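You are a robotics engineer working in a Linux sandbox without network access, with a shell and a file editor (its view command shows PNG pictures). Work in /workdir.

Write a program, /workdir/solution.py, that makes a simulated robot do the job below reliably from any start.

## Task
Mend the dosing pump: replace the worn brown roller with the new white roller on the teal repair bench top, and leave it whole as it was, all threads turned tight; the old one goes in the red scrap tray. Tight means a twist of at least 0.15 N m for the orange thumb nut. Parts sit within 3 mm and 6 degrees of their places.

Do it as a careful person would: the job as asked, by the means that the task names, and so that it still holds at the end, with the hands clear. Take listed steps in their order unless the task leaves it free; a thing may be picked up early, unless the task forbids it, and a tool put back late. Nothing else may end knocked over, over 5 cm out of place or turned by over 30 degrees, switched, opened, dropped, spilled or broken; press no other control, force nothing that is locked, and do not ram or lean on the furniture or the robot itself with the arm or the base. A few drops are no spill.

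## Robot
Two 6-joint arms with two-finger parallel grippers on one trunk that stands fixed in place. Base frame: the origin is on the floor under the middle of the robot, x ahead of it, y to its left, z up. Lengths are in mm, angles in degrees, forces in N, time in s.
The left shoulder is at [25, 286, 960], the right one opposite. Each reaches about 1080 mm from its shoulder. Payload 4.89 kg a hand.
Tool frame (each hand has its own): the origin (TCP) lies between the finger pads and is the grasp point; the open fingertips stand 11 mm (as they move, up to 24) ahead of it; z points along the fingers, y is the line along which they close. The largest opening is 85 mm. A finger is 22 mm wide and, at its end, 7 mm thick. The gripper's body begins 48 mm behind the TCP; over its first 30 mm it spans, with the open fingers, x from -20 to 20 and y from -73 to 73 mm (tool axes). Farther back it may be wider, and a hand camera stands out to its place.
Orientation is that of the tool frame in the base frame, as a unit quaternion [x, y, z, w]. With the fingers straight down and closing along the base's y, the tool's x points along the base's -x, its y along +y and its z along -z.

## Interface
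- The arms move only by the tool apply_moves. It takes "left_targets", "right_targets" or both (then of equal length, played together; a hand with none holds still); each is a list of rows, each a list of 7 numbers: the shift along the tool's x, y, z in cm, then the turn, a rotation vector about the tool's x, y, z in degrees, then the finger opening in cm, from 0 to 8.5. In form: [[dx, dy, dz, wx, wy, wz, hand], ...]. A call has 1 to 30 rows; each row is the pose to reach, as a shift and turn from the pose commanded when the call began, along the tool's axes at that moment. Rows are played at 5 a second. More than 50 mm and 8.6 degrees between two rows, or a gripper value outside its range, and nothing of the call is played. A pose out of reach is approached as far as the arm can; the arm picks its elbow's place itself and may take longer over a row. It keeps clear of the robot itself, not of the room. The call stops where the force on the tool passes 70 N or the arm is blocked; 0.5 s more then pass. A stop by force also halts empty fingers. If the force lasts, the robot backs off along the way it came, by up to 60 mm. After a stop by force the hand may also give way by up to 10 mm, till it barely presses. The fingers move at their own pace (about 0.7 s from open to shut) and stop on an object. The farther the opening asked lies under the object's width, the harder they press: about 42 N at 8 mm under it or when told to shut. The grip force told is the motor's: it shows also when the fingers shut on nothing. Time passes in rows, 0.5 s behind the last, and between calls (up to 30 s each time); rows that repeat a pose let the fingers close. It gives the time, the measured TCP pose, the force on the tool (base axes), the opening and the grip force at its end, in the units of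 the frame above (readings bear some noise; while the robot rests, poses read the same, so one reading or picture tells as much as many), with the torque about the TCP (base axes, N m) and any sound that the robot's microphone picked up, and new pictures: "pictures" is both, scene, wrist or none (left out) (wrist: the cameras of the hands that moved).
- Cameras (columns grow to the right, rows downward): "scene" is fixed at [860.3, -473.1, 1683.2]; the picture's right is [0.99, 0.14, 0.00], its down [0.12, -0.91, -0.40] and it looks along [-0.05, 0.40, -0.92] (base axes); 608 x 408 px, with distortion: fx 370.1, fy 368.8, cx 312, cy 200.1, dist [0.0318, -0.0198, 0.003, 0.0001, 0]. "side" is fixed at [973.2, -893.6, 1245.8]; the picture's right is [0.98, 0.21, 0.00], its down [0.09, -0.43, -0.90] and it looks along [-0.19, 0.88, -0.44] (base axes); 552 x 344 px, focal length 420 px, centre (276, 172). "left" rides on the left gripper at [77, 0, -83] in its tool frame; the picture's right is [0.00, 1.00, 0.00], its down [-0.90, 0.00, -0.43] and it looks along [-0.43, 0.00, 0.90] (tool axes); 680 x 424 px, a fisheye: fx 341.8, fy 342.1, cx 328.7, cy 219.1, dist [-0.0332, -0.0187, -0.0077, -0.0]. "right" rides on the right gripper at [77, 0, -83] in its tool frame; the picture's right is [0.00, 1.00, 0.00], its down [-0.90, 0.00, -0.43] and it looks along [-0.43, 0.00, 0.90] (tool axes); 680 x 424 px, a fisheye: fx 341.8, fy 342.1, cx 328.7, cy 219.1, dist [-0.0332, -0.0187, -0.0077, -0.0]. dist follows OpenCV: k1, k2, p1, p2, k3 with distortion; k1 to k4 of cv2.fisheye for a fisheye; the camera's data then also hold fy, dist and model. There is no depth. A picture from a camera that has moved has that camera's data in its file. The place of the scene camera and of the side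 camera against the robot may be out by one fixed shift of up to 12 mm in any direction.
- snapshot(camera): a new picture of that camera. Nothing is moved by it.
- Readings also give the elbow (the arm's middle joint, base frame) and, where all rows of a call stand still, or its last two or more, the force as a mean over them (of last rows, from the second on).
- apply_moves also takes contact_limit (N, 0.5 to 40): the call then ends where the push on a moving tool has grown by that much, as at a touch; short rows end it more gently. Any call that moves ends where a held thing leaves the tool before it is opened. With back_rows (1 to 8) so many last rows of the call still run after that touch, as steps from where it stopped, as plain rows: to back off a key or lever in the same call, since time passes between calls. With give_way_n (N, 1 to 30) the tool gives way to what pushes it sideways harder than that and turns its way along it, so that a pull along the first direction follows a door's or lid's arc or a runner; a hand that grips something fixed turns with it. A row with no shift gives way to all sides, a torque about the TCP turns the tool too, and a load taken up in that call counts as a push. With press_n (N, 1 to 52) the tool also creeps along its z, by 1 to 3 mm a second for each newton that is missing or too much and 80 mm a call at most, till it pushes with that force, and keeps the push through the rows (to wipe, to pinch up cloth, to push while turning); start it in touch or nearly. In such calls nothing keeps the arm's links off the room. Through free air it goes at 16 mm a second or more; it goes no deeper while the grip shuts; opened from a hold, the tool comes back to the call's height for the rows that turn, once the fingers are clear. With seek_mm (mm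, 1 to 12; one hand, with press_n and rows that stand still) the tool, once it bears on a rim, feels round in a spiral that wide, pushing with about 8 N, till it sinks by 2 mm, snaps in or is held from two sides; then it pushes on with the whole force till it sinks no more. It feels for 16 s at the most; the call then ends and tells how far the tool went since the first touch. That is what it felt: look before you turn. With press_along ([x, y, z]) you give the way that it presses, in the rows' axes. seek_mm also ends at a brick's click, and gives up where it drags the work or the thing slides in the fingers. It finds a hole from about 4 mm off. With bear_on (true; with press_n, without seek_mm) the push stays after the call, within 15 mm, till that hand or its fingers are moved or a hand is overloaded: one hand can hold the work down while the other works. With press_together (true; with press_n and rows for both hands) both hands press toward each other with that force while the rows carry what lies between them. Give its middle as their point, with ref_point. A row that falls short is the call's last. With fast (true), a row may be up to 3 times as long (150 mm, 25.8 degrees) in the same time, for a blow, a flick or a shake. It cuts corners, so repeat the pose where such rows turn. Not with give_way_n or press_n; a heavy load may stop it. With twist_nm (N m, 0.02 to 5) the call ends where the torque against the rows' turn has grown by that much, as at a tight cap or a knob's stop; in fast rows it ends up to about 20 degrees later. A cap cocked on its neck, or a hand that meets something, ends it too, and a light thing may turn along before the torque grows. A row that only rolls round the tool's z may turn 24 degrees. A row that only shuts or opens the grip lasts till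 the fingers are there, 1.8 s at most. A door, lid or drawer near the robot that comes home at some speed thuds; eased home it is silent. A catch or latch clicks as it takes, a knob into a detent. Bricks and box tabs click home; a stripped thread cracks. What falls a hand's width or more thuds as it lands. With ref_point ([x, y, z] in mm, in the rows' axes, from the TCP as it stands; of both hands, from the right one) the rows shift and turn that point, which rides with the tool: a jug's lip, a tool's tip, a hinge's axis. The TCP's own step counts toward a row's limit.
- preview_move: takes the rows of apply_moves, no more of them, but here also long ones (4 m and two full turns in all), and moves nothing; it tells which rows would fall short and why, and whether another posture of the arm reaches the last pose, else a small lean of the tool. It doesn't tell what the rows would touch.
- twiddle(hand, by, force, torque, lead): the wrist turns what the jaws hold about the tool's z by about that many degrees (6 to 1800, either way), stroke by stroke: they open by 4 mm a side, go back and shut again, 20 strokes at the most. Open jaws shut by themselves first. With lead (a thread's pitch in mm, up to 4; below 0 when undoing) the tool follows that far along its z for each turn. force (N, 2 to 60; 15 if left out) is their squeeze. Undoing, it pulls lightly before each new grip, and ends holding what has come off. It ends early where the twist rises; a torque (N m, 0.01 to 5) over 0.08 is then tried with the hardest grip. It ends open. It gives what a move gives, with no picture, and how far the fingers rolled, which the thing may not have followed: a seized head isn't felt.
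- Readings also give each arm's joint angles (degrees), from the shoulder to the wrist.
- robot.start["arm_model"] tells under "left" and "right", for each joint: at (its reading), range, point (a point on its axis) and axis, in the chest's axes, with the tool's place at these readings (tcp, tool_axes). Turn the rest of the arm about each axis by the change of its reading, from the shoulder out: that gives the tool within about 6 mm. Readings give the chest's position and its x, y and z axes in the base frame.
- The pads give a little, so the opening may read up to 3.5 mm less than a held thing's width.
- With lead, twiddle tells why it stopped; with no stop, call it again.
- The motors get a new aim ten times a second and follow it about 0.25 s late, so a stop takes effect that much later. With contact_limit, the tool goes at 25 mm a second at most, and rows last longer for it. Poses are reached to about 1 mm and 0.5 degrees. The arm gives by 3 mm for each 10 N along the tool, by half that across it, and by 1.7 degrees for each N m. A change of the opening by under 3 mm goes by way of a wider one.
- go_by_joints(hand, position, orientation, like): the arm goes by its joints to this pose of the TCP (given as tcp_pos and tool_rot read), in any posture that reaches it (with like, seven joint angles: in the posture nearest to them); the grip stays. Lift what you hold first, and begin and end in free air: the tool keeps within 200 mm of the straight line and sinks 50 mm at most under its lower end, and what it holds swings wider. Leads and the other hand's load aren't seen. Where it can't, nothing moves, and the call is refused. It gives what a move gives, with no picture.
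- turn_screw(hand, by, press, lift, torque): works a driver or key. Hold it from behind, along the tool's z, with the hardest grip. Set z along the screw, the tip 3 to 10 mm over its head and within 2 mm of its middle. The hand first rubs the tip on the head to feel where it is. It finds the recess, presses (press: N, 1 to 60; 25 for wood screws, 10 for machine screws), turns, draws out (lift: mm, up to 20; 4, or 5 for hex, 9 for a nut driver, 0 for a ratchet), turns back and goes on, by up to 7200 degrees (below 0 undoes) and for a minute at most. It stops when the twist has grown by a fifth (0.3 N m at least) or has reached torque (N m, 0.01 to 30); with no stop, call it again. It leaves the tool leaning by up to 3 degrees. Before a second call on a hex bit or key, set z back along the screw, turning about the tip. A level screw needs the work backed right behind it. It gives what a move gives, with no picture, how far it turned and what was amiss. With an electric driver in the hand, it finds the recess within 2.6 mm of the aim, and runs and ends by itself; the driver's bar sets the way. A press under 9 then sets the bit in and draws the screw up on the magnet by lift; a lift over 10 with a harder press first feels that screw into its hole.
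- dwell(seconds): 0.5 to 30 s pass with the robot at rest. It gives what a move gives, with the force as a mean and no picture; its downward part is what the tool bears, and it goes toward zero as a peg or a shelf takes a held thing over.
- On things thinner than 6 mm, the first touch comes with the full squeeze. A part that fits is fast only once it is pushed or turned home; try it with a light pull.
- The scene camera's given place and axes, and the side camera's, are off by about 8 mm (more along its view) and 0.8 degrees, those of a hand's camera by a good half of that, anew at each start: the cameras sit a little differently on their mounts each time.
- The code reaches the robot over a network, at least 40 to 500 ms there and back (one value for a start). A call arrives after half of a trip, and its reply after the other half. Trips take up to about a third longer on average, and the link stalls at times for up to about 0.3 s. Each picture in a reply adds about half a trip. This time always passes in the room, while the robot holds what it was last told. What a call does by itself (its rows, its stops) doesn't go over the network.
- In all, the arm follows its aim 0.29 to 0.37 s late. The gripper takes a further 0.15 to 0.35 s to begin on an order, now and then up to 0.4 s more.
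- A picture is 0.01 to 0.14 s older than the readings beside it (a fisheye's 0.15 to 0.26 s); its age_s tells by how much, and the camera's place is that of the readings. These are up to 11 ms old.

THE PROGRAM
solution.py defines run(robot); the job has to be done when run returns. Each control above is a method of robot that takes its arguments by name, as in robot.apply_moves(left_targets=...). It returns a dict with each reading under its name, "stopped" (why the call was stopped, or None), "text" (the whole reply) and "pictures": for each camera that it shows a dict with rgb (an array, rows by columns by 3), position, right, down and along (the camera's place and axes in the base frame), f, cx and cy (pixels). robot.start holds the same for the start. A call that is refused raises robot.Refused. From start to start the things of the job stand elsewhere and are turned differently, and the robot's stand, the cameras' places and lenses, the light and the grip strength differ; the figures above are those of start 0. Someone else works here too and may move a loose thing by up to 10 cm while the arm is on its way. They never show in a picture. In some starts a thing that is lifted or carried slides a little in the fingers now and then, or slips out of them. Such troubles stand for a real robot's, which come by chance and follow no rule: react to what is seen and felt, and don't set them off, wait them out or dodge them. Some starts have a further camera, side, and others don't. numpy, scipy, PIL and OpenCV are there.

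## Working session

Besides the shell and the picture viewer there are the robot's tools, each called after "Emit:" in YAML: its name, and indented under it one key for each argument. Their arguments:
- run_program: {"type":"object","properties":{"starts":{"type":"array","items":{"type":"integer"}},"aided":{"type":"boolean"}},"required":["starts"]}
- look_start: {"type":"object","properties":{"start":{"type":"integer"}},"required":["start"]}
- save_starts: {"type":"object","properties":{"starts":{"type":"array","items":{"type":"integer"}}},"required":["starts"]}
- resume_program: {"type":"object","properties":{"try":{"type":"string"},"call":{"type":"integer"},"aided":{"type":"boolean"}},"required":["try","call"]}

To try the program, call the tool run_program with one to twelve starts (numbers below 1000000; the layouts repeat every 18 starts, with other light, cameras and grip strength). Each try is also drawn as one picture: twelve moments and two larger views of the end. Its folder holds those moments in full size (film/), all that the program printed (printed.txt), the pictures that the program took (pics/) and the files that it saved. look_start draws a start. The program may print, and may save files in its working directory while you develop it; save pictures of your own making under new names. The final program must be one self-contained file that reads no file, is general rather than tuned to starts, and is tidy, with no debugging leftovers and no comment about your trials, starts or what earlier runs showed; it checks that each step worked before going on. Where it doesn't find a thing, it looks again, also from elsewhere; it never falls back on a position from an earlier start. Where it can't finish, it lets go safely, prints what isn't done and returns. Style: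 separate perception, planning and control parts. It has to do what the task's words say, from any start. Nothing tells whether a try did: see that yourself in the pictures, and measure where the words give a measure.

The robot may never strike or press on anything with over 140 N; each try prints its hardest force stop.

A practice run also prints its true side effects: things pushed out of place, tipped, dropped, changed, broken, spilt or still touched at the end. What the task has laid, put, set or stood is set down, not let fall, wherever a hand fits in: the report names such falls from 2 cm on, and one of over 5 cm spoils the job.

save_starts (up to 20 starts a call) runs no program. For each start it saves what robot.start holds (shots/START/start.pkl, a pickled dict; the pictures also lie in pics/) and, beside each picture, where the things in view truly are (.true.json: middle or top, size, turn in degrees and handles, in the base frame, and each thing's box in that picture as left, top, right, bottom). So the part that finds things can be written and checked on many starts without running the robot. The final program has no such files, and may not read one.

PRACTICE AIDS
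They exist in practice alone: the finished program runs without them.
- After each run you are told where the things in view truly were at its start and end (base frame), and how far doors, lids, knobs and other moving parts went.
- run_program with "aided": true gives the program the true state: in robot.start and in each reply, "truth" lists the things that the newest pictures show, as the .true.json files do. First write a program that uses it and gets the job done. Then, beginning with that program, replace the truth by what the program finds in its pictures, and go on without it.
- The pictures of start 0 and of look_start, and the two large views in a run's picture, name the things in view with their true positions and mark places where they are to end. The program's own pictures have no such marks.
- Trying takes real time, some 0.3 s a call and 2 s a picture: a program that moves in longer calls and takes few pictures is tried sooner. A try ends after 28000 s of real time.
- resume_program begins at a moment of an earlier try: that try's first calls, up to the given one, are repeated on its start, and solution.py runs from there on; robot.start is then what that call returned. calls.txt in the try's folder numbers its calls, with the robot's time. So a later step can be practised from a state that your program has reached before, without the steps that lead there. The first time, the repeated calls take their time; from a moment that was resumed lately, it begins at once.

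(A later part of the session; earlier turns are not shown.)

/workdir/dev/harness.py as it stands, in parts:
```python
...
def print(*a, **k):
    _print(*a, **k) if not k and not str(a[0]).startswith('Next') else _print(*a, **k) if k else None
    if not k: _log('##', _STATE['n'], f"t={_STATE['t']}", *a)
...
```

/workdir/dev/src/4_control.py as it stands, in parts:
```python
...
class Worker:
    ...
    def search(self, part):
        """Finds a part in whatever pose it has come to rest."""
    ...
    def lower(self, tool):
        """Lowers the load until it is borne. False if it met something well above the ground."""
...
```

```bash
cd /workdir; for s in 19 21; do grep -B22 -A28 'Trying again' runs/010_start$s/log.txt | cut -c1-230 | grep -v 'dwell\|snapshot'; echo ======; done
```

```text
55 t=134.8 apply (15, [0.0, 0.0, 0.0, 0.0, 0.0, -24.2, 3.6])  -> [847.6, -110.1, 845.5] J7 167.9 w 35.9 F [0.0, -0.2, 0.3] T [-0.01, -0.01, 0.0] 
56 t=136.5 apply (1, [0.0, 0.0, 0.0, 0.0, 0.0, 0.0, 0.0])  -> [847.6, -110.4, 845.6] J7 167.9 w 26.1 F [1.7, -3.4, 0.4] T [-0.04, 0.0, 0.01] 
57 t=140.5 apply (15, [0.0, 0.0, -0.09, 0.0, 0.0, 24.1, 0.0])  -> [847.5, -111.0, 846.7] J7 -168.1 w 26.1 F [2.1, -1.9, -0.6] T [0.02, -0.02, -0.03] 
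  > stroke left thumb nut -1
58 t=142.5 apply (1, [0.0, 0.0, 0.0, 0.0, 0.0, 0.0, 3.6])  -> [847.5, -111.1, 846.7] J7 -168.4 w 35.9 F [0.1, 0.6, -0.5] T [0.01, -0.02, 0.0] 
59 t=146.4 apply (15, [0.0, 0.0, 0.0, 0.0, 0.0, -23.6, 3.6])  -> [846.8, -110.1, 847.3] J7 168.4 w 35.9 F [0.3, 0.8, -0.3] T [-0.01, 0.0, 0.0] 
60 t=148.2 apply (1, [0.0, 0.0, 0.0, 0.0, 0.0, 0.0, 0.0])  -> [847.0, -110.7, 847.5] J7 168.4 w 26.1 F [1.4, -2.2, 0.3] T [-0.04, -0.05, -0.03] 
61 t=152.2 apply (15, [0.0, 0.0, -0.09, 0.0, 0.0, 23.6, 0.0])  -> [847.1, -111.0, 848.3] J7 -168.2 w 26.1 F [-2.0, -5.1, 4.5] T [0.15, 0.01, -0.02] 
  > stroke left thumb nut -1
62 t=154.2 apply (1, [0.0, 0.0, 0.0, 0.0, 0.0, 0.0, 3.6])  -> [847.1, -111.0, 848.3] J7 -168.5 w 36.3 F [0.3, -0.5, 0.5] T [-0.01, 0.02, 0.0] 
63 t=158.1 apply (15, [0.0, 0.0, 0.0, 0.0, 0.0, -23.5, 3.6])  -> [846.4, -110.8, 848.0] J7 168.6 w 36.3 F [-0.1, 0.7, -0.2] T [-0.03, -0.01, 0.0] 
64 t=159.9 apply (1, [0.0, 0.0, 0.0, 0.0, 0.0, 0.0, 0.0])  -> [846.6, -111.2, 848.1] J7 168.6 w 25.2 F [0.2, -1.9, 0.6] T [-0.02, -0.02, 0.0] 
65 t=163.9 apply (15, [0.0, 0.0, -0.09, 0.0, 0.0, 23.4, 0.0])  -> [846.9, -110.6, 848.5] J7 -168.0 w 25.2 F [-1.1, -2.8, 1.2] T [-0.05, 0.05, 0.01] 
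  > comes_off 8
66 t=165.8 apply (6, [0.0, 0.0, -0.8, 0.0, 0.0, 0.0, 0.0]) {'contact_limit': 4} -> [846.9, -108.7, 854.4] J7 -168.1 w 25.2 F [-1.0, 1.6, 4.5] T [0.0, 0.0, -0.03] STOP stopped in row 6 (right hand): the force on the tool changed by
  < comes_off False cpu 0.0
  > stroke left thumb nut -1
67 t=167.8 apply (1, [0.0, 0.0, 0.0, 0.0, 0.0, 0.0, 3.6])  -> [846.8, -108.6, 854.5] J7 -168.1 w 36.0 F [0.0, 0.3, -0.2] T [-0.03, 0.01, -0.01] 
68 t=171.7 apply (15, [0.0, 0.0, 0.0, 0.0, 0.0, -23.9, 3.6])  -> [847.6, -109.7, 851.5] J7 167.9 w 36.0 F [-0.2, 0.0, 1.1] T [0.0, -0.01, 0.01] 
69 t=173.4 apply (1, [0.0, 0.0, 0.0, 0.0, 0.0, 0.0, 0.0])  -> [847.5, -109.8, 851.7] J7 167.9 w 15.2 F [-0.2, -0.2, 0.9] T [0.02, -0.01, -0.02] 
70 t=175.0 apply (1, [0.0, 0.0, 0.0, 0.0, 0.0, 0.0, 3.6])  -> [847.4, -109.8, 851.0] J7 167.9 w 35.9 F [0.4, -0.4, 0.4] T [-0.01, 0.0, -0.03] 
71 t=177.2 apply (6, [0.01, 0.01, -3.0, 0.0, 0.0, 0.0, 3.6]) {'contact_limit': 10} -> [845.3, -108.4, 880.7] J7 168.0 w 35.9 F [-0.4, 0.4, 0.1] T [-0.01, 0.0, 0.01] 
## 71 t=177.2 Trying again: the left thumb nut could not be gripped.
  > search left thumb nut
72 t=185.3 apply (27, [-0.01, 0.27, 1.79, 0.28, 0.22, -179.56, 8.5])  -> [848.1, -112.3, 863.7] J7 -11.9 w 85.6 F [-0.1, 0.3, 0.1] T [0.0, -0.01, -0.01] 
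73 t=187.3 apply (5, [0.1, 0.17, 0.29, -0.15, 0.06, -20.75, 8.5])  -> [846.8, -111.2, 860.4] J7 -32.2 w 85.6 F [0.4, -0.1, -0.1] T [-0.02, 0.01, 0.0] 
      ~  | pump [885.5, -150.6, 739.5] -45.12 bias [-0.57, 0.05, -1.19]
76 t=193.0 apply (13, [0.0, 0.03, -0.03, 0.03, 0.12, 74.68, 8.5])  -> [845.3, -110.9, 861.5] J7 42.2 w 85.6 F [-1.1, 0.3, -1.0] T [0.02, 0.03, 0.01] 
  > recognise left thumb nut 
    match orange 0.96
    match orange 0.92
  < recognise ([840.1, -113.6, 825.7], [-0.91, -0.41, 0.05]) cpu 3.1
  > grasp left thumb nut 
  < grasp ([818.5, -123.3, 839.6], [0.34, 0.15, -0.93], 42) cpu 0.6
  > take left thumb nut [818.5, -123.3, 839.6] 42
      ~ left thumb nut err [-0.7, 0.3, -0.9] yaw 0.0 tilt 86.9/90 | pump [885.5, -150.6, 739.5] -45.12 bias [-0.75, 0.15, -1.28]
79 t=202.8 apply (14, [1.64, -2.38, -0.72, -10.56, -20.4, -53.1, 4.2])  -> [820.0, -122.7, 869.4] J7 -12.6 w 42.3 F [-0.6, -0.1, -0.3] T [-0.02, -0.01, 0.01] 
  > confirm left thumb nut 
    match orange 0.99
  < confirm True cpu 0.1
      ~ left thumb nut err [-1.0, 0.4, -0.9] yaw 0.0 tilt 86.9/90 | pump [885.5, -150.6, 739.5] -45.12 bias [-0.86, 0.08, -1.4]
82 t=206.3 apply (4, [0.83, -0.08, 1.78, -0.67, 0.19, -2.01, 4.2]) {'contact_limit': 6} -> [820.2, -125.3, 849.0] J7 -14.9 w 42.3 F [0.7, -0.4, -0.2] T [-0.04, 0.01, 0.0] 
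83 t=207.7 apply (2, [0.18, 0.17, 0.46, 0.0, 0.0, 0.0, 4.2]) {'contact_limit': 6} -> [820.0, -123.3, 844.3] J7 -14.7 w 42.3 F [0.5, 0.5, -0.1] T [0.01, 0.0, 0.0] 
84 t=209.0 apply (2, [0.19, -0.01, 0.27, 0.0, 0.0, 0.0, 4.2]) {'contact_limit': 6} -> [818.2, -124.5, 839.8] J7 -14.8 w 42.3 F [-0.5, 0.3, -0.2] T [-0.01, 0.0, 0.01] 
85 t=211.4 apply (1, [0.0, 0.0, 0.0, 0.0, 0.0, 0.0, 0.0])  -> [818.2, -124.5, 839.7] J7 -14.8 w 25.6 F [-0.2, -0.2, -0.1] T [-0.01, 0.01, 0.0] 
======
  > stroke left thumb nut 1
284 t=631.9 apply (1, [0.0, 0.0, 0.0, 0.0, 0.0, 0.0, 3.6])  -> [845.3, -110.7, 842.7] J7 168.2 w 36.5 F [0.5, -0.1, -0.4] T [-0.01, -0.01, -0.01] 
285 t=635.8 apply (15, [0.0, 0.0, 0.0, 0.0, 0.0, 23.8, 3.6])  -> [845.2, -111.5, 842.5] J7 -168.3 w 36.5 F [0.0, 0.2, 0.5] T [0.0, 0.04, 0.01] 
286 t=637.5 apply (1, [0.0, 0.0, 0.0, 0.0, 0.0, 0.0, 0.0])  -> [845.1, -111.2, 842.3] J7 -168.2 w 24.7 F [0.1, 2.8, 0.3] T [0.03, 0.01, 0.02] 
287 t=640.1 apply (15, [0.0, 0.0, 0.09, 0.0, 0.0, -23.8, 0.0]) {'twist_nm': 0.12} -> [843.8, -111.3, 842.0] J7 -6.2 w 24.7 F [0.8, -0.3, 0.4] T [-0.05, 0.0, -0.11] STOP stopped in row 9 (right hand): the torque grew by the amount 
  > pull_tight left thumb nut
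288 t=641.5 apply (3, [0.0, 0.0, 0.0, 0.0, 0.0, 6.0, 0.0])  -> [843.8, -111.3, 842.0] J7 -1.1 w 24.7 F [-1.1, 0.2, 1.6] T [0.23, 0.02, 0.11] 
289 t=643.0 apply (3, [0.0, 0.0, 0.0, 0.0, 0.0, 6.0, 0.0])  -> [843.7, -111.3, 841.9] J7 4.6 w 24.7 F [3.7, 0.0, -0.7] T [-0.22, -0.06, 0.26] 
290 t=644.5 apply (3, [0.0, 0.0, 0.0, 0.0, 0.0, 6.0, 0.0])  -> [843.8, -111.3, 841.9] J7 10.4 w 24.7 F [0.1, -0.2, -0.9] T [0.08, -0.06, 0.36] 
  < pull_tight True cpu 0.0
291 t=646.0 apply (1, [0.0, 0.0, 0.0, 0.0, 0.0, 0.0, 3.6])  -> [843.8, -111.2, 841.9] J7 11.2 w 35.7 F [0.6, -0.8, -0.3] T [0.01, 0.0, 0.01] 
292 t=647.5 apply (3, [0.01, 0.01, -3.0, 0.0, 0.0, 0.0, 3.6])  -> [844.0, -111.2, 871.1] J7 11.2 w 35.7 F [0.4, 0.5, 0.3] T [-0.01, 0.01, -0.02] 
## 292 t=647.5 Next: fit the right thumb nut.
  > grasp right thumb nut 
  < grasp ([888.9, -311.5, 767.0], [0.0, 0.0, -1.0], 42) cpu 0.2
  > take right thumb nut [888.9, -311.5, 767.0] 42
293 t=651.8 apply (11, [-4.15, -20.1, 7.49, 0.2, -0.17, -44.63, 4.2])  -> [891.0, -312.5, 796.2] J7 -47.7 w 42.1 F [-0.2, 0.6, -0.4] T [0.0, -0.01, 0.03] 
  > confirm right thumb nut 
    match orange 0.0
  < confirm False cpu 0.0
## 295 t=653.0 Trying again: the right thumb nut was not where it had been.
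  > search right thumb nut
      ~  | pump [884.5, -150.6, 739.7] -44.33 bias [0.13, -0.22, -0.66]
296 t=655.7 apply (1, [0.06, 0.24, -2.61, -0.09, 0.21, 0.13, 8.5])  -> [887.9, -310.1, 822.6] J7 -47.5 w 85.1 F [0.5, 0.7, -0.3] T [0.0, 0.0, -0.01] 
      ~  | pump [884.5, -150.6, 739.7] -44.33 bias [0.15, -0.27, -0.65]
299 t=661.3 apply (13, [0.02, -0.15, 0.02, -0.27, -0.06, 75.23, 8.5])  -> [888.0, -311.1, 823.0] J7 27.6 w 85.1 F [0.0, 0.4, -0.1] T [0.03, 0.01, 0.02] 
  > recognise right thumb nut 
    match orange 1.0
    match orange 1.0
  < recognise ([811.2, -254.6, 739.7], [0.0, -0.0, 1.0]) cpu 2.3
      ~  | pump [884.5, -150.6, 739.7] -44.33 bias [0.16, -0.26, -0.65]
302 t=669.5 apply (13, [9.49, 1.21, 0.59, -0.02, -0.27, -74.85, 8.5])  -> [811.7, -254.0, 816.7] J7 -42.9 w 85.1 F [0.2, 0.1, 0.3] T [-0.02, 0.02, 0.0] 
      ~  | pump [884.5, -150.6, 739.7] -44.33 bias [0.15, -0.31, -0.66]
305 t=675.1 apply (13, [0.06, 0.03, -0.08, 0.12, -0.03, 74.62, 8.5])  -> [811.8, -253.7, 817.8] J7 31.8 w 85.1 F [0.3, 0.4, -0.5] T [0.02, 0.02, 0.04] 
  > recognise right thumb nut 
    match orange 1.0
    match orange 1.0
  < recognise ([811.0, -254.7, 739.7], [-0.0, 0.0, 1.0]) cpu 3.4
  > grasp right thumb nut 
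  < grasp ([811.0, -254.7, 767.0], [0.0, 0.0, -1.0], 42) cpu 0.2
  > take right thumb nut [811.0, -254.7, 767.0] 42
======
```

View /workdir/runs/010_start19/film.png

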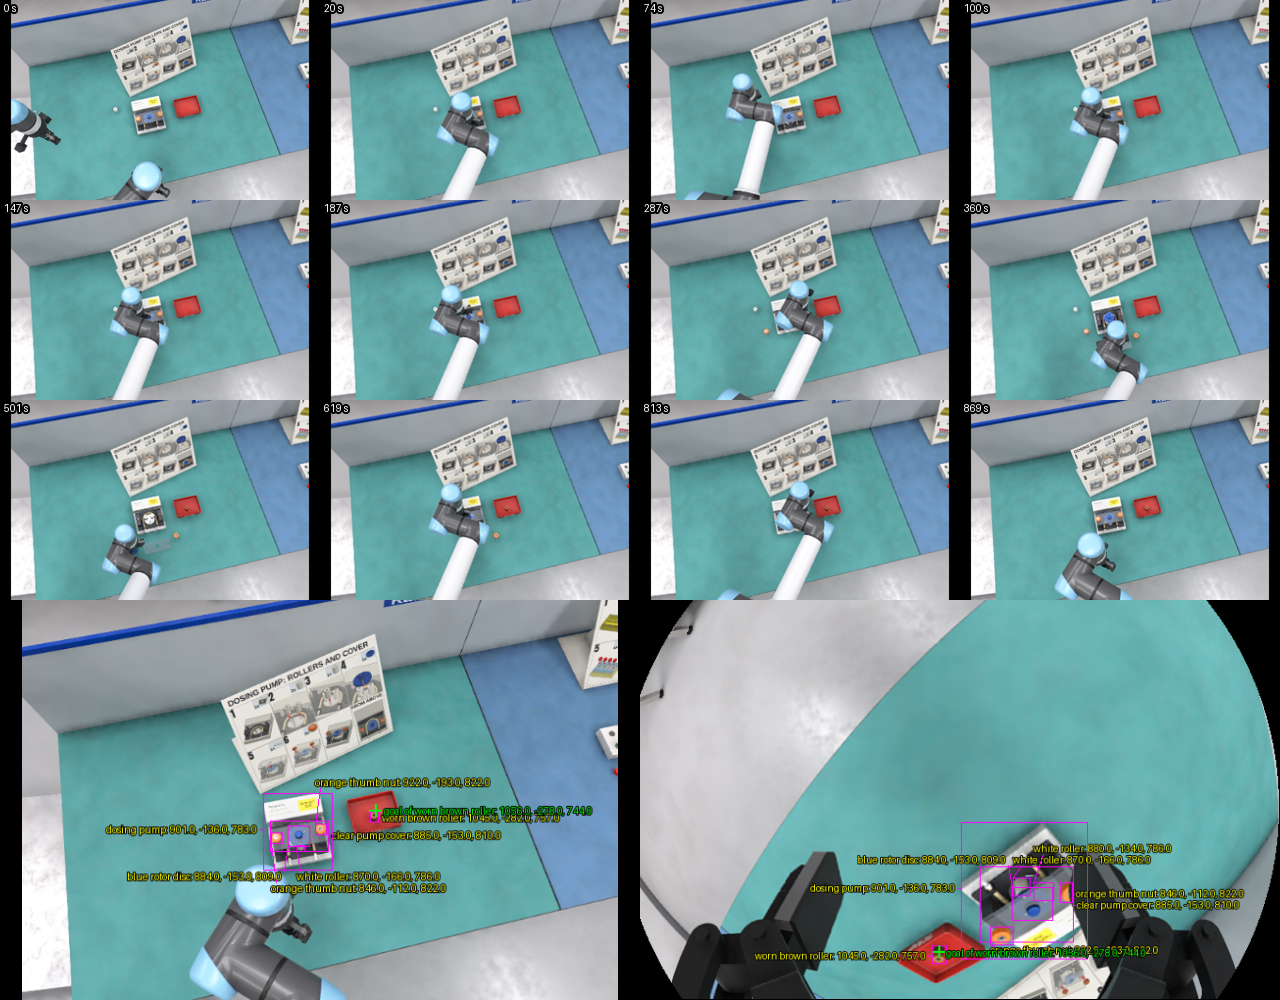

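```bash
cd /workdir; cat > dev/summ.py <<'E'
import sys,re,numpy as np
for d in sys.argv[1:]:
    L=open(d+'/log.txt').read().split('\n'); print('==',d)
    held=[re.search(r'HELD (.*?) err (\[.*?\]) yaw (\S+) tilt (\S+?)[; ]',l) for l in L]
    big=[f'{m[1]} {m[2]} y{m[3]} t{m[4]}' for m in held if m and (np.linalg.norm(eval(m[2])[:2])>1.3 or abs(eval(m[2])[2])>2 or abs(float(m[3]))>2 or abs(eval(m[4].replace('/','-')))>2)]
    print(' held off:',big)
    print(' seeks',sum('seek_mm' in l for l in L),'insert',[round(float(l.split()[2]),1) for l in L if '< insert' in l],'slid',sum('< has_slid True' in l for l in L))
    print(' tight',[[re.search(r'T \[.*?, .*?, (.*?)\]',k)[1] for k in L[max(i-4,0):i] if '(3, [0.0, 0.0, 0.0, 0.0, 0.0, 6.0' in k] for i,l in enumerate(L) if '< pull_tight' in l])
    F=[np.hypot(*eval(re.search(r'F (\[.*?\])',l)[1])[:2]) for l in L if re.search(r'\(1[45], .*, 0\.0\]\)',l) and '0.09' in l]
    print(' stroke F',np.round(np.percentile(F,[50,90,100]),1) if F else '', 'min match',sorted(float(l.split()[-1]) for l in L if 'match' in l)[:5])
    for i,l in enumerate(L):
        if 'Trying' in l or 'Not done' in l or 'REFUSED' in l or 'left the' in l or 'sound' in l.lower() or 'Traceback' in l: print('  ',l[:60],'...',l[-110:] if len(l)>60 else '')
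E
python dev/summ.py runs/010_*
```

```text
== runs/010_start19
 held off: ['worn roller [-1.3, 0.2, -0.7] y0.0 t0.1/0', 'white roller [-1.3, 0.1, -0.6] y0.0 t0.0/0', 'left thumb nut [-1.4, 0.5, -0.9] y-0.0 t0.1/0']
 seeks 5 insert [0.0, 0.0, 0.4, 0.3, -0.0] slid 0
 tight [['0.15', '0.18', '0.25', '0.33'], ['0.16', '0.22', '0.25', '0.35']]
 stroke F [ 3.5  5.6 13.9] min match [0.88, 0.9, 0.91, 0.92, 0.94]
   ## 71 t=177.2 Trying again: the left thumb nut could not be  ... ## 71 t=177.2 Trying again: the left thumb nut could not be gripped.
== runs/010_start20
 held off: []
 seeks 3 insert [0.1, -0.5, 0.5, 0.2, -0.0] slid 0
 tight [['0.16', '0.25', '0.3', '0.35'], ['0.18', '0.32', '0.32', '0.36']]
 stroke F [1.3 3.5 5.2] min match [0.9, 0.91, 0.92, 0.94, 0.94]
== runs/010_start21
 held off: []
 seeks 2 insert [-0.0, -0.1, 0.8, -0.3, 0.5] slid 0
 tight [['0.11', '0.26', '0.36'], ['0.18', '0.19', '0.33', '0.44']]
 stroke F [ 3.6  5.3 12.8] min match [0.0, 0.91, 0.91, 0.93, 0.93]
   ## 295 t=653.0 Trying again: the right thumb nut was not whe ... ## 295 t=653.0 Trying again: the right thumb nut was not where it had been.
== runs/010_start9
 held off: []
 seeks 2 insert [-0.3, -0.0, 0.2, 0.6, 0.5] slid 0
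 tight [['0.21', '0.24', '0.34'], ['0.1', '0.24', '0.35']]
 stroke F [2.1 3.6 4.6] min match [0.5, 0.52, 0.88, 0.89, 0.94]
```

```bash
cd /workdir; grep -B4 -A3 'match .* 0.5' runs/010_start9/log.txt | cut -c1-200; for s in 19 21; do grep -E '\(1[45], .*0\.09, .*, 0\.0\]\)' runs/010_start$s/log.txt | sed -E 's/^([0-9]+) .*-> (\[[^]]*\]).* F (\[[^]]*\]).*/\1 \2 \3/' | tr '\n' ';' ; echo; grep -o 'pump \[.*\] -[0-9.]* bias' runs/010_start$s/log.txt | uniq | tr -d '\n' | sed 's/pump//g;s/bias//g;s/, 739..//g'; echo; done; grep -A3 seek_mm runs/010_start19/log.txt | cut -c1-330 | head -24
```

```text
178 t=394.6 apply (1, [0.0, 0.0, 0.0, 0.0, 0.0, 0.0, 0.0])  -> [868.1, 14.0, 772.8] J7 -24.5 w 20.0 F [-0.5, 0.4, 0.2] T [-0.02, 0.0, -0.03] 
179 t=395.8 dwell  {'seconds': 0.5} -> [868.1, 14.0, 772.8] J7 -24.5 w 20.0 F [0.9, -0.1, 0.5] T [-0.02, -0.03, 0.0] 
180 snapshot right
  > confirm white roller 
    match pale 0.52
  < confirm False cpu 0.1
  > lift 37
      ~ HELD white roller err [-0.1, 0.2, -0.4] yaw -0.0 tilt 0.0/0 | pump [886.5, -150.7, 739.5] -45.2 bias [0.39, 0.11, -0.8]
--
  > insert white roller
182 t=400.2 dwell  {'seconds': 0.5} -> [867.9, 13.7, 809.8] J7 -24.6 w 20.0 F [-0.3, 0.0, -0.4] T [0.02, -0.02, -0.01] 
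183 snapshot right
  > has_slid 
    match pale 0.5
    in_hand [0.2, -0.2, 0.1] [-0.0, -0.1, -0.0]
  < has_slid False cpu 0.1
      ~ HELD white roller err [-0.3, -0.1, -0.4] yaw -0.0 tilt 0.0/0 | pump [886.5, -150.7, 739.5] -45.2 bias [0.4, 0.11, -0.8]
41 [847.4, -111.0, 843.5] [3.1, -3.1, 1.8];45 [847.5, -111.0, 843.1] [-0.8, -4.3, -0.9];49 [846.9, -111.1, 845.5] [-2.2, -5.0, 3.6];53 [847.5, -111.0, 847.3] [3.4, -2.8, 2.3];57 [847.5, -111.0, 846.7] [2.1, -1.9, -0.6];61 [847.1, -111.0, 848.3] [-2.0, -5.1, 4.5];65 [846.9, -110.6, 848.5] [-1.1, -2.8, 1.2];102 [925.4, -190.3, 843.3] [-0.6, 0.2, 2.3];106 [925.8, -190.3, 843.7] [2.1, -2.7, 1.8];110 [925.8, -190.5, 845.6] [-1.1, -5.8, 3.0];114 [925.7, -190.2, 845.6] [0.9, -1.1, -0.4];118 [926.5, -190.4, 846.6] [1.4, -1.9, 0.5];122 [925.5, -190.4, 847.5] [-1.4, -4.4, 0.5];126 [925.6, -189.8, 848.5] [2.0, -1.6, -0.3];275 [846.5, -111.4, 847.4] [-4.6, -0.7, -1.3];287 [846.5, -111.3, 846.9] [-5.2, -0.6, 1.5];291 [848.0, -110.5, 846.3] [2.6, 2.6, 0.1];295 [848.4, -109.7, 844.9] [0.8, 2.4, 0.9];299 [848.0, -110.2, 843.8] [1.4, 2.9, -0.5];303 [848.2, -110.1, 842.3] [2.2, 3.1, -0.7];307 [845.7, -111.2, 841.6] [0.2, 1.7, -0.3];334 [921.8, -193.6, 847.0] [-13.1, -4.5, 8.2];346 [922.5, -193.5, 847.2] [-4.7, -2.4, -0.4];350 [922.5, -193.4, 846.3] [-6.0, 0.0, 0.2];354 [923.3, -193.1, 845.6] [-0.9, -0.4, 2.1];358 [922.3, -193.3, 843.6] [-2.5, 0.0, 0.2];362 [922.5, -193.3, 843.3] [0.3, -0.1, 0.9];366 [922.2, -193.6, 842.7] [-1.0, -0.6, 1.2];
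 [873.7, -153.2, 738.1] -44.91  [877.6, -154.2, 743.6] -44.74  [885.5, -150.6] -45.11  [885.5, -150.6] -45.12  [885.4, -150.6] -45.09  [885.5, -150.7] -45.11  [885.7, -150.4] -45.09  [885.7, -150.4] -45.08  [885.8, -150.3] -45.09  [885.8, -150.6] -45.15  [885.6, -150.5] -45.12  [885.7, -150.3] -45.1  [885.8, -150.3] -45.09  [885.9, -150.5] -45.09  [885.7, -150.8] -45.05  [885.8, -150.9] -45.01  [885.4, -150.1] -45.21  [883.4, -152.4] -46.96 
42 [846.6, -111.1, 843.8] [-0.5, 0.3, 1.1];46 [846.3, -111.2, 843.2] [0.5, -0.1, 0.1];50 [846.7, -111.2, 845.2] [3.6, 0.0, 2.4];54 [846.2, -111.3, 845.1] [-4.5, -1.0, 0.2];58 [846.7, -111.4, 846.1] [-2.8, -0.8, 0.4];62 [846.4, -111.3, 848.2] [3.5, 0.0, 2.5];66 [846.1, -110.8, 848.9] [1.5, 0.1, 0.8];84 [925.7, -190.3, 843.7] [3.9, -3.5, -0.8];88 [924.7, -190.2, 844.6] [-0.5, 0.4, -0.4];92 [925.0, -190.2, 845.6] [1.9, 3.5, 2.4];96 [924.4, -190.3, 845.7] [-5.1, -0.7, -0.1];100 [925.0, -190.3, 846.8] [-1.1, -1.5, -0.1];104 [925.2, -190.4, 847.1] [4.4, -1.0, -1.9];108 [925.1, -189.8, 848.7] [-0.3, -1.3, 0.0];255 [844.6, -111.1, 845.8] [-12.0, -4.4, 8.2];267 [844.8, -110.9, 845.9] [-2.7, 3.5, 2.7];271 [844.6, -111.0, 844.5] [2.0, 3.3, 1.0];275 [845.0, -111.2, 843.9] [-2.3, 3.4, 1.6];279 [844.9, -111.1, 842.1] [-1.8, 3.3, 0.9];283 [845.3, -110.7, 842.7] [3.3, 2.9, 1.8];287 [843.8, -111.3, 842.0] [0.8, -0.3, 0.4];327 [923.8, -189.9, 848.3] [-0.1, -0.7, -2.3];339 [922.9, -190.3, 846.5] [6.3, 2.4, -0.2];343 [922.6, -190.3, 844.7] [4.3, 1.7, -0.1];347 [921.9, -190.3, 844.8] [-2.2, -2.1, 2.3];351 [922.3, -190.2, 843.6] [-5.2, -2.5, 0.6];355 [922.6, -190.2, 842.9] [1.8, -2.7, -0.7];359 [922.6, -190.3, 841.6] [-0.1, 1.2, 0.5];363 [923.4, -189.5, 841.8] [0.5, -0.1, 0.8];
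 [882.4, -129.4, 747.6] -43.92  [883.9, -152.4, 742.7] -45.16  [886.0, -151.1] -45.05  [886.0, -151.2] -45.02  [885.8, -151.2] -45.04  [886.0, -151.1] -45.09  [886.2, -150.9] -45.12  [886.2, -150.8] -45.13  [886.1, -150.8] -45.09  [886.0, -150.9] -45.14  [885.9, -151.0] -45.12  [886.1, -150.8] -45.13  [886.1, -150.9] -45.06  [886.1, -151.1] -45.08  [885.9, -151.2] -45.04  [884.5, -150.6] -44.33  [884.3, -150.5] -44.39  [883.9, -150.6] -44.62 
208 t=490.5 apply (3, [0.0, 0.0, 0.0, 0.0, 0.0, 0.0, 0.0]) {'press_n': 8, 'seek_mm': 4, 'press_along': [-0.0, 0.0, 1.0]} -> [872.1, -164.1, 807.8] J7 -38.4 w 19.8 F [1.4, 0.2, 1.0] T [0.02, 0.02, -0.01] STOP stopped in row 3 (right hand): it sank and bears again, or is held from two sides; the commanded pose is now t
  < insert 0.03247757728831857 cpu 1.3
  > release
209 t=492.1 apply (1, [0.0, 0.0, 0.0, 0.0, 0.0, 0.0, 2.85])  -> [872.1, -164.0, 807.8] J7 -38.5 w 28.4 F [-0.7, -0.1, -0.7] T [0.01, 0.0, -0.01] 
--
229 t=529.1 apply (3, [0.0, 0.0, 0.0, 0.0, 0.0, 0.0, 0.0]) {'press_n': 8, 'seek_mm': 4, 'press_along': [-0.0, 0.0, 1.0]} -> [885.7, -150.6, 833.3] J7 -35.7 w 18.2 F [0.1, 0.8, 1.6] T [-0.01, -0.04, 0.02] STOP stopped in row 3 (right hand): it sank and bears again, or is held from two sides; the commanded pose is now t
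  < insert 0.03604456244204357 cpu 1.7
  > release
230 t=530.6 apply (1, [0.0, 0.0, 0.0, 0.0, 0.0, 0.0, 2.6])  -> [885.7, -150.5, 833.4] J7 -35.6 w 26.6 F [-0.2, 0.5, 0.1] T [-0.01, -0.02, 0.0] 
--
253 t=571.7 apply (3, [0.0, 0.0, 0.0, 0.0, 0.0, 0.0, 0.0]) {'press_n': 8, 'seek_mm': 4, 'press_along': [-0.0, -0.0, 1.0]} -> [886.7, -151.3, 829.5] J7 54.3 w 56.1 F [-1.5, 1.0, 2.6] T [-0.07, -0.14, -0.06] STOP stopped in row 3 (right hand): it sank and bears again, or is held from two sides; the commanded pose is now t
  < insert 0.4363896810014012 cpu 1.2
  > release
254 t=573.3 apply (1, [0.0, 0.0, 0.0, 0.0, 0.0, 0.0, 6.5])  -> [886.6, -151.3, 829.4] J7 54.2 w 65.5 F [-0.4, 0.5, 0.4] T [0.01, -0.01, 0.03] 
--
274 t=610.7 apply (3, [0.0, 0.0, 0.0, 0.0, 0.0, 0.0, 0.0]) {'press_n': 8, 'seek_mm': 4, 'press_along': [0.0, 0.0, 1.0]} -> [846.4, -111.0, 848.2] J7 -164.1 w 24.7 F [-0.1, 1.7, 0.1] T [0.03, 0.0, -0.01] STOP stopped in row 3 (right hand): it sank and bears again, or is held from two sides; the commanded pose is now t
  < insert 0.2871938494073447 cpu 1.2
  > start_thread left thumb nut
275 t=614.5 apply (14, [-0.0, -0.02, 0.09, 0.0, 0.0, -27.9, 0.0]) {'twist_nm': 0.12} -> [846.5, -111.4, 847.4] J7 167.8 w 24.7 F [-4.6, -0.7, -1.3] T [-0.03, -0.06, 0.0] 
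--
333 t=760.4 apply (3, [0.0, 0.0, 0.0, 0.0, 0.0, 0.0, 0.0]) {'press_n': 8, 'seek_mm': 4, 'press_along': [0.0, 0.0, 1.0]} -> [919.8, -193.5, 848.0] J7 -170.2 w 24.8 F [-11.6, -4.0, 6.2] T [0.01, 0.12, 0.01] 
  < insert -0.030885643413739672 cpu 1.4
  > start_thread right thumb nut
334 t=764.4 apply (15, [0.0, 0.0, 0.09, 0.0, 0.0, -21.8, 0.0]) {'twist_nm': 0.12} -> [921.8, -193.6, 847.0] J7 167.9 w 24.9 F [-13.1, -4.5, 8.2] T [-0.1, 0.52, -0.03] 
```

```bash
cd /workdir; grep -B14 -A6 '^333 ' runs/010_start19/log.txt | cut -c1-420;  grep -B12 -A2 '^255 ' runs/010_start21/log.txt | cut -c1-420; grep -n '^33[23]' -A1 runs/010_start19/calls.txt | cut -c1-600; grep -h -B1 seek_mm runs/0{09,10}*/log.txt | cut -c1-190 | sed -E 's/apply.*->//' | grep -v '^--' | paste - - | sed -E 's/J7[^F]*//g; s/T \[[^]]*\]//g; s/STOP[^\t]*//g'
```

```text
326 t=734.5 apply (21, [-11.08, 5.69, -8.09, -0.0, 0.0, -127.25, 0.0])  -> [926.1, -189.5, 867.0] J7 -167.3 w 25.6 F [0.3, 0.3, -0.7] T [0.0, -0.02, 0.03] 
327 t=735.8 dwell  {'seconds': 0.5} -> [926.1, -189.6, 866.8] J7 -167.8 w 25.6 F [0.0, -0.4, -0.2] T [0.04, 0.01, -0.02] 
328 snapshot right
  > track_pump 
  < track_pump True cpu 0.1
  > has_slid 
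    match orange 0.99
    in_hand [-0.9, -0.0, 0.3] [-0.0, -0.1, -0.1]
  < has_slid False cpu 0.2
      ~ HELD right thumb nut err [-0.4, 0.2, -0.2] yaw -0.0 tilt 0.2/0 | pump [885.4, -150.1, 739.5] -45.21 bias [-0.58, -0.3, -1.37]
329 t=738.0 apply (1, [-0.07, 0.0, 0.18, -0.23, 0.01, 0.58, 0.0]) {'contact_limit': 4} -> [924.8, -189.4, 864.7] J7 -167.3 w 25.6 F [0.1, -0.3, -0.7] T [-0.02, 0.02, 0.0] 
330 t=739.3 apply (2, [0.05, 0.02, 0.57, 0.0, 0.0, 0.0, 0.0]) {'contact_limit': 4} -> [926.0, -191.0, 859.5] J7 -167.4 w 25.6 F [0.0, 0.5, -0.3] T [0.01, 0.04, 0.01] 
331 t=740.7 apply (2, [-0.08, -0.13, 0.35, 0.0, 0.0, 0.0, 0.0]) {'contact_limit': 4} -> [924.4, -189.0, 855.9] J7 -167.3 w 25.6 F [-0.4, -0.1, 0.0] T [-0.01, 0.01, -0.02] 
332 t=742.4 apply (8, [0.0, 0.0, 1.09, 0.0, 0.0, 0.0, 0.0]) {'contact_limit': 4} -> [925.0, -189.6, 852.9] J7 -167.3 w 25.6 F [0.3, 0.0, -0.8] T [0.01, 0.01, 0.01] STOP stopped in row 5 (right hand): the force on the tool changed by as much as was asked; the commanded pose now l
333 t=760.4 apply (3, [0.0, 0.0, 0.0, 0.0, 0.0, 0.0, 0.0]) {'press_n': 8, 'seek_mm': 4, 'press_along': [0.0, 0.0, 1.0]} -> [919.8, -193.5, 848.0] J7 -170.2 w 24.8 F [-11.6, -4.0, 6.2] T [0.01, 0.12, 0.01] 
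  < insert -0.030885643413739672 cpu 1.4
  > start_thread right thumb nut
334 t=764.4 apply (15, [0.0, 0.0, 0.09, 0.0, 0.0, -21.8, 0.0]) {'twist_nm': 0.12} -> [921.8, -193.6, 847.0] J7 167.9 w 24.9 F [-13.1, -4.5, 8.2] T [-0.1, 0.52, -0.03] 
  > comes_off 5
335 t=766.1 apply (4, [-0.0, -0.0, -0.5, 0.0, 0.0, 0.0, 0.0]) {'contact_limit': 4} -> [922.1, -193.6, 847.0] J7 167.9 w 24.9 F [-4.4, -4.1, 0.8] T [0.09, 0.01, 0.01] STOP stopped in row 4 (right hand): the force on the tool changed by as much as was asked; the commanded pose now l
  < comes_off False cpu 0.0
  > has_slid 
    match orange 1.0
    in_hand [-0.4, 0.1, 0.4] [0.0, 0.1, -0.2]
  < has_slid False cpu 0.1
      ~ HELD left thumb nut err [0.3, -0.2, -0.1] yaw -0.0 tilt 0.1/0 | pump [885.9, -151.2, 739.7] -45.04 bias [0.08, -0.26, -0.65]
250 t=530.8 apply (1, [-0.01, -0.06, 0.27, 0.0, 0.0, 0.0, 0.0]) {'contact_limit': 4} -> [846.2, -110.7, 864.2] J7 -159.4 w 24.8 F [0.4, 0.3, -0.9] T [0.01, -0.02, 0.02] 
251 t=532.1 apply (2, [-0.04, 0.05, 0.56, 0.0, 0.0, 0.0, 0.0]) {'contact_limit': 4} -> [845.6, -111.5, 858.9] J7 -159.4 w 24.8 F [-0.3, 0.2, 0.6] T [0.03, 0.01, 0.0] 
252 t=533.3 apply (2, [0.01, -0.03, 0.33, 0.0, 0.0, 0.0, 0.0]) {'contact_limit': 4} -> [845.5, -111.5, 854.7] J7 -159.4 w 24.8 F [0.2, 0.9, -0.5] T [-0.02, 0.02, 0.0] 
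253 t=535.3 apply (7, [-0.0, -0.0, 1.01, 0.0, 0.0, 0.0, 0.0]) {'contact_limit': 4} -> [845.6, -111.1, 852.5] J7 -159.4 w 24.8 F [1.8, -0.1, -0.2] T [0.0, -0.04, 0.01] STOP stopped in row 5 (right hand): the force on the tool changed by as much as was asked; the commanded pose now l
254 t=553.2 apply (3, [0.0, 0.0, 0.0, 0.0, 0.0, 0.0, 0.0]) {'press_n': 8, 'seek_mm': 4, 'press_along': [-0.0, -0.0, 1.0]} -> [844.4, -110.9, 847.3] J7 -158.7 w 24.8 F [-12.6, -4.9, 8.3] T [-0.01, 0.14, 0.01] 
  < insert -0.33760162173553 cpu 1.5
  > start_thread left thumb nut
255 t=556.9 apply (14, [0.01, 0.03, 0.09, 0.0, 0.0, -33.3, 0.0]) {'twist_nm': 0.12} -> [844.6, -111.1, 845.8] J7 167.7 w 24.8 F [-12.0, -4.4, 8.2] T [0.01, 0.31, 0.03] 
  > comes_off 5
256 t=558.6 apply (4, [-0.01, -0.0, -0.5, 0.0, 0.0, 0.0, 0.0]) {'contact_limit': 4} -> [844.6, -111.1, 845.8] J7 167.8 w 24.8 F [-3.9, -2.7, 1.4] T [0.06, 0.01, 0.04] STOP stopped in row 4 (right hand): the force on the tool changed by as much as was asked; the commanded pose now l
332:332 742.4 s apply_moves
333:333 760.4 s apply_moves
334-334 764.4 s apply_moves
301 t=548.4  [886.3, -150.2, 835.7] F [0.1, -0.3, 1.3]  	302 t=554.7  [884.8, -151.4, 831.4] F [1.2, -0.3, 0.4] T [-0.
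591 t=929.1  [925.2, -190.1, 852.2] F [0.1, -0.8, 1.3]  	592 t=934.4  [924.8, -191.0, 847.1] F [0.3, 0.7, 1.0] T [0.06,
295 t=588.2  [872.9, -235.3, 837.6] F [-1.4, 0.1, -0.2]  	296 t=593.2  [871.9, -235.4, 807.7] F [0.3, 0.2, -0.1] T [0.02
326 t=636.9  [885.9, -221.7, 836.5] F [-0.9, -0.7, 0.0]  	327 t=644.0  [884.5, -223.2, 832.0] F [0.1, 1.5, 1.5] T [-0.0
365 t=701.7  [886.4, -220.9, 834.1] F [-0.5, 0.0, 1.0]  	366 t=708.3  [885.1, -222.1, 829.6] F [1.7, 1.2, 0.9] T [-0.01,
278 t=657.0  [873.3, -163.2, 837.3] F [0.0, -1.0, 1.2]  	279 t=662.2  [872.9, -163.9, 807.1] F [1.3, -0.5, 1.2] T [0.02
308 t=713.2  [886.1, -150.2, 835.9] F [-0.4, -0.7, -0.5]  	309 t=720.4  [885.0, -151.4, 831.4] F [0.0, 0.3, -0.1] T [-0.
364 t=821.2  [846.2, -110.9, 851.7] F [-0.6, -1.1, 0.1]  	365 t=826.9  [846.0, -111.5, 846.9] F [-0.7, -1.0, 1.6] T [-0.
505 t=1089.9  [925.9, -190.2, 852.7] F [-0.6, -0.6, -0.1]  	506 t=1096.5  [924.7, -191.2, 847.5] F [-0.7, -1.4, 1.4] T [-0.
207 t=482.2  [872.4, -163.3, 837.1] F [0.8, -0.9, -0.9]  	208 t=490.5  [872.1, -164.1, 807.8] F [1.4, 0.2, 1.0] T [0.02, 
228 t=522.0  [887.3, -149.5, 837.4] F [-1.4, -0.4, -0.1]  	229 t=529.1  [885.7, -150.6, 833.3] F [0.1, 0.8, 1.6] T [-0.01,
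252 t=567.3  [886.7, -150.3, 838.6] F [-0.4, -0.4, 0.8]  	253 t=571.7  [886.7, -151.3, 829.5] F [-1.5, 1.0, 2.6] T [-0.07
273 t=607.0  [847.6, -110.6, 853.4] F [-3.7, -2.1, 0.3]  	274 t=610.7  [846.4, -111.0, 848.2] F [-0.1, 1.7, 0.1] T [0.03,
332 t=742.4  [925.0, -189.6, 852.9] F [0.3, 0.0, -0.8]  	333 t=760.4  [919.8, -193.5, 848.0] F [-11.6, -4.0, 6.2] T [0.0
188 t=437.5  [872.3, -163.9, 819.6] F [-0.3, -0.9, -1.5]  	189 t=444.1  [871.3, -165.0, 808.1] F [1.1, -0.2, -0.5] T [0.01,
209 t=477.6  [886.3, -150.2, 837.3] F [-0.1, -0.4, -0.5]  	210 t=484.2  [884.7, -151.7, 832.5] F [2.2, 0.4, 1.7] T [0.02, 
311 t=695.3  [925.6, -189.6, 852.8] F [0.2, -1.1, 0.0]  	312 t=701.8  [925.2, -190.3, 848.3] F [1.5, 2.2, -0.3] T [-0.
189 t=424.7  [872.7, -163.7, 837.2] F [-0.7, 0.4, 0.4]  	190 t=431.6  [871.7, -164.7, 807.6] F [1.2, 0.6, 0.7] T [0.01, 
253 t=535.3  [845.6, -111.1, 852.5] F [1.8, -0.1, -0.2]  	254 t=553.2  [844.4, -110.9, 847.3] F [-12.6, -4.9, 8.3] T [-
189 t=411.2  [867.3, -169.2, 835.4] F [0.0, 0.1, -0.4]  	190 t=418.3  [866.1, -169.6, 805.5] F [2.2, 0.7, 0.8] T [0.05,
211 t=448.3  [885.4, -152.3, 835.0] F [0.0, 0.3, -0.5]  	212 t=454.0  [884.0, -152.7, 831.3] F [1.4, 0.6, 1.6] T [0.02,
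```

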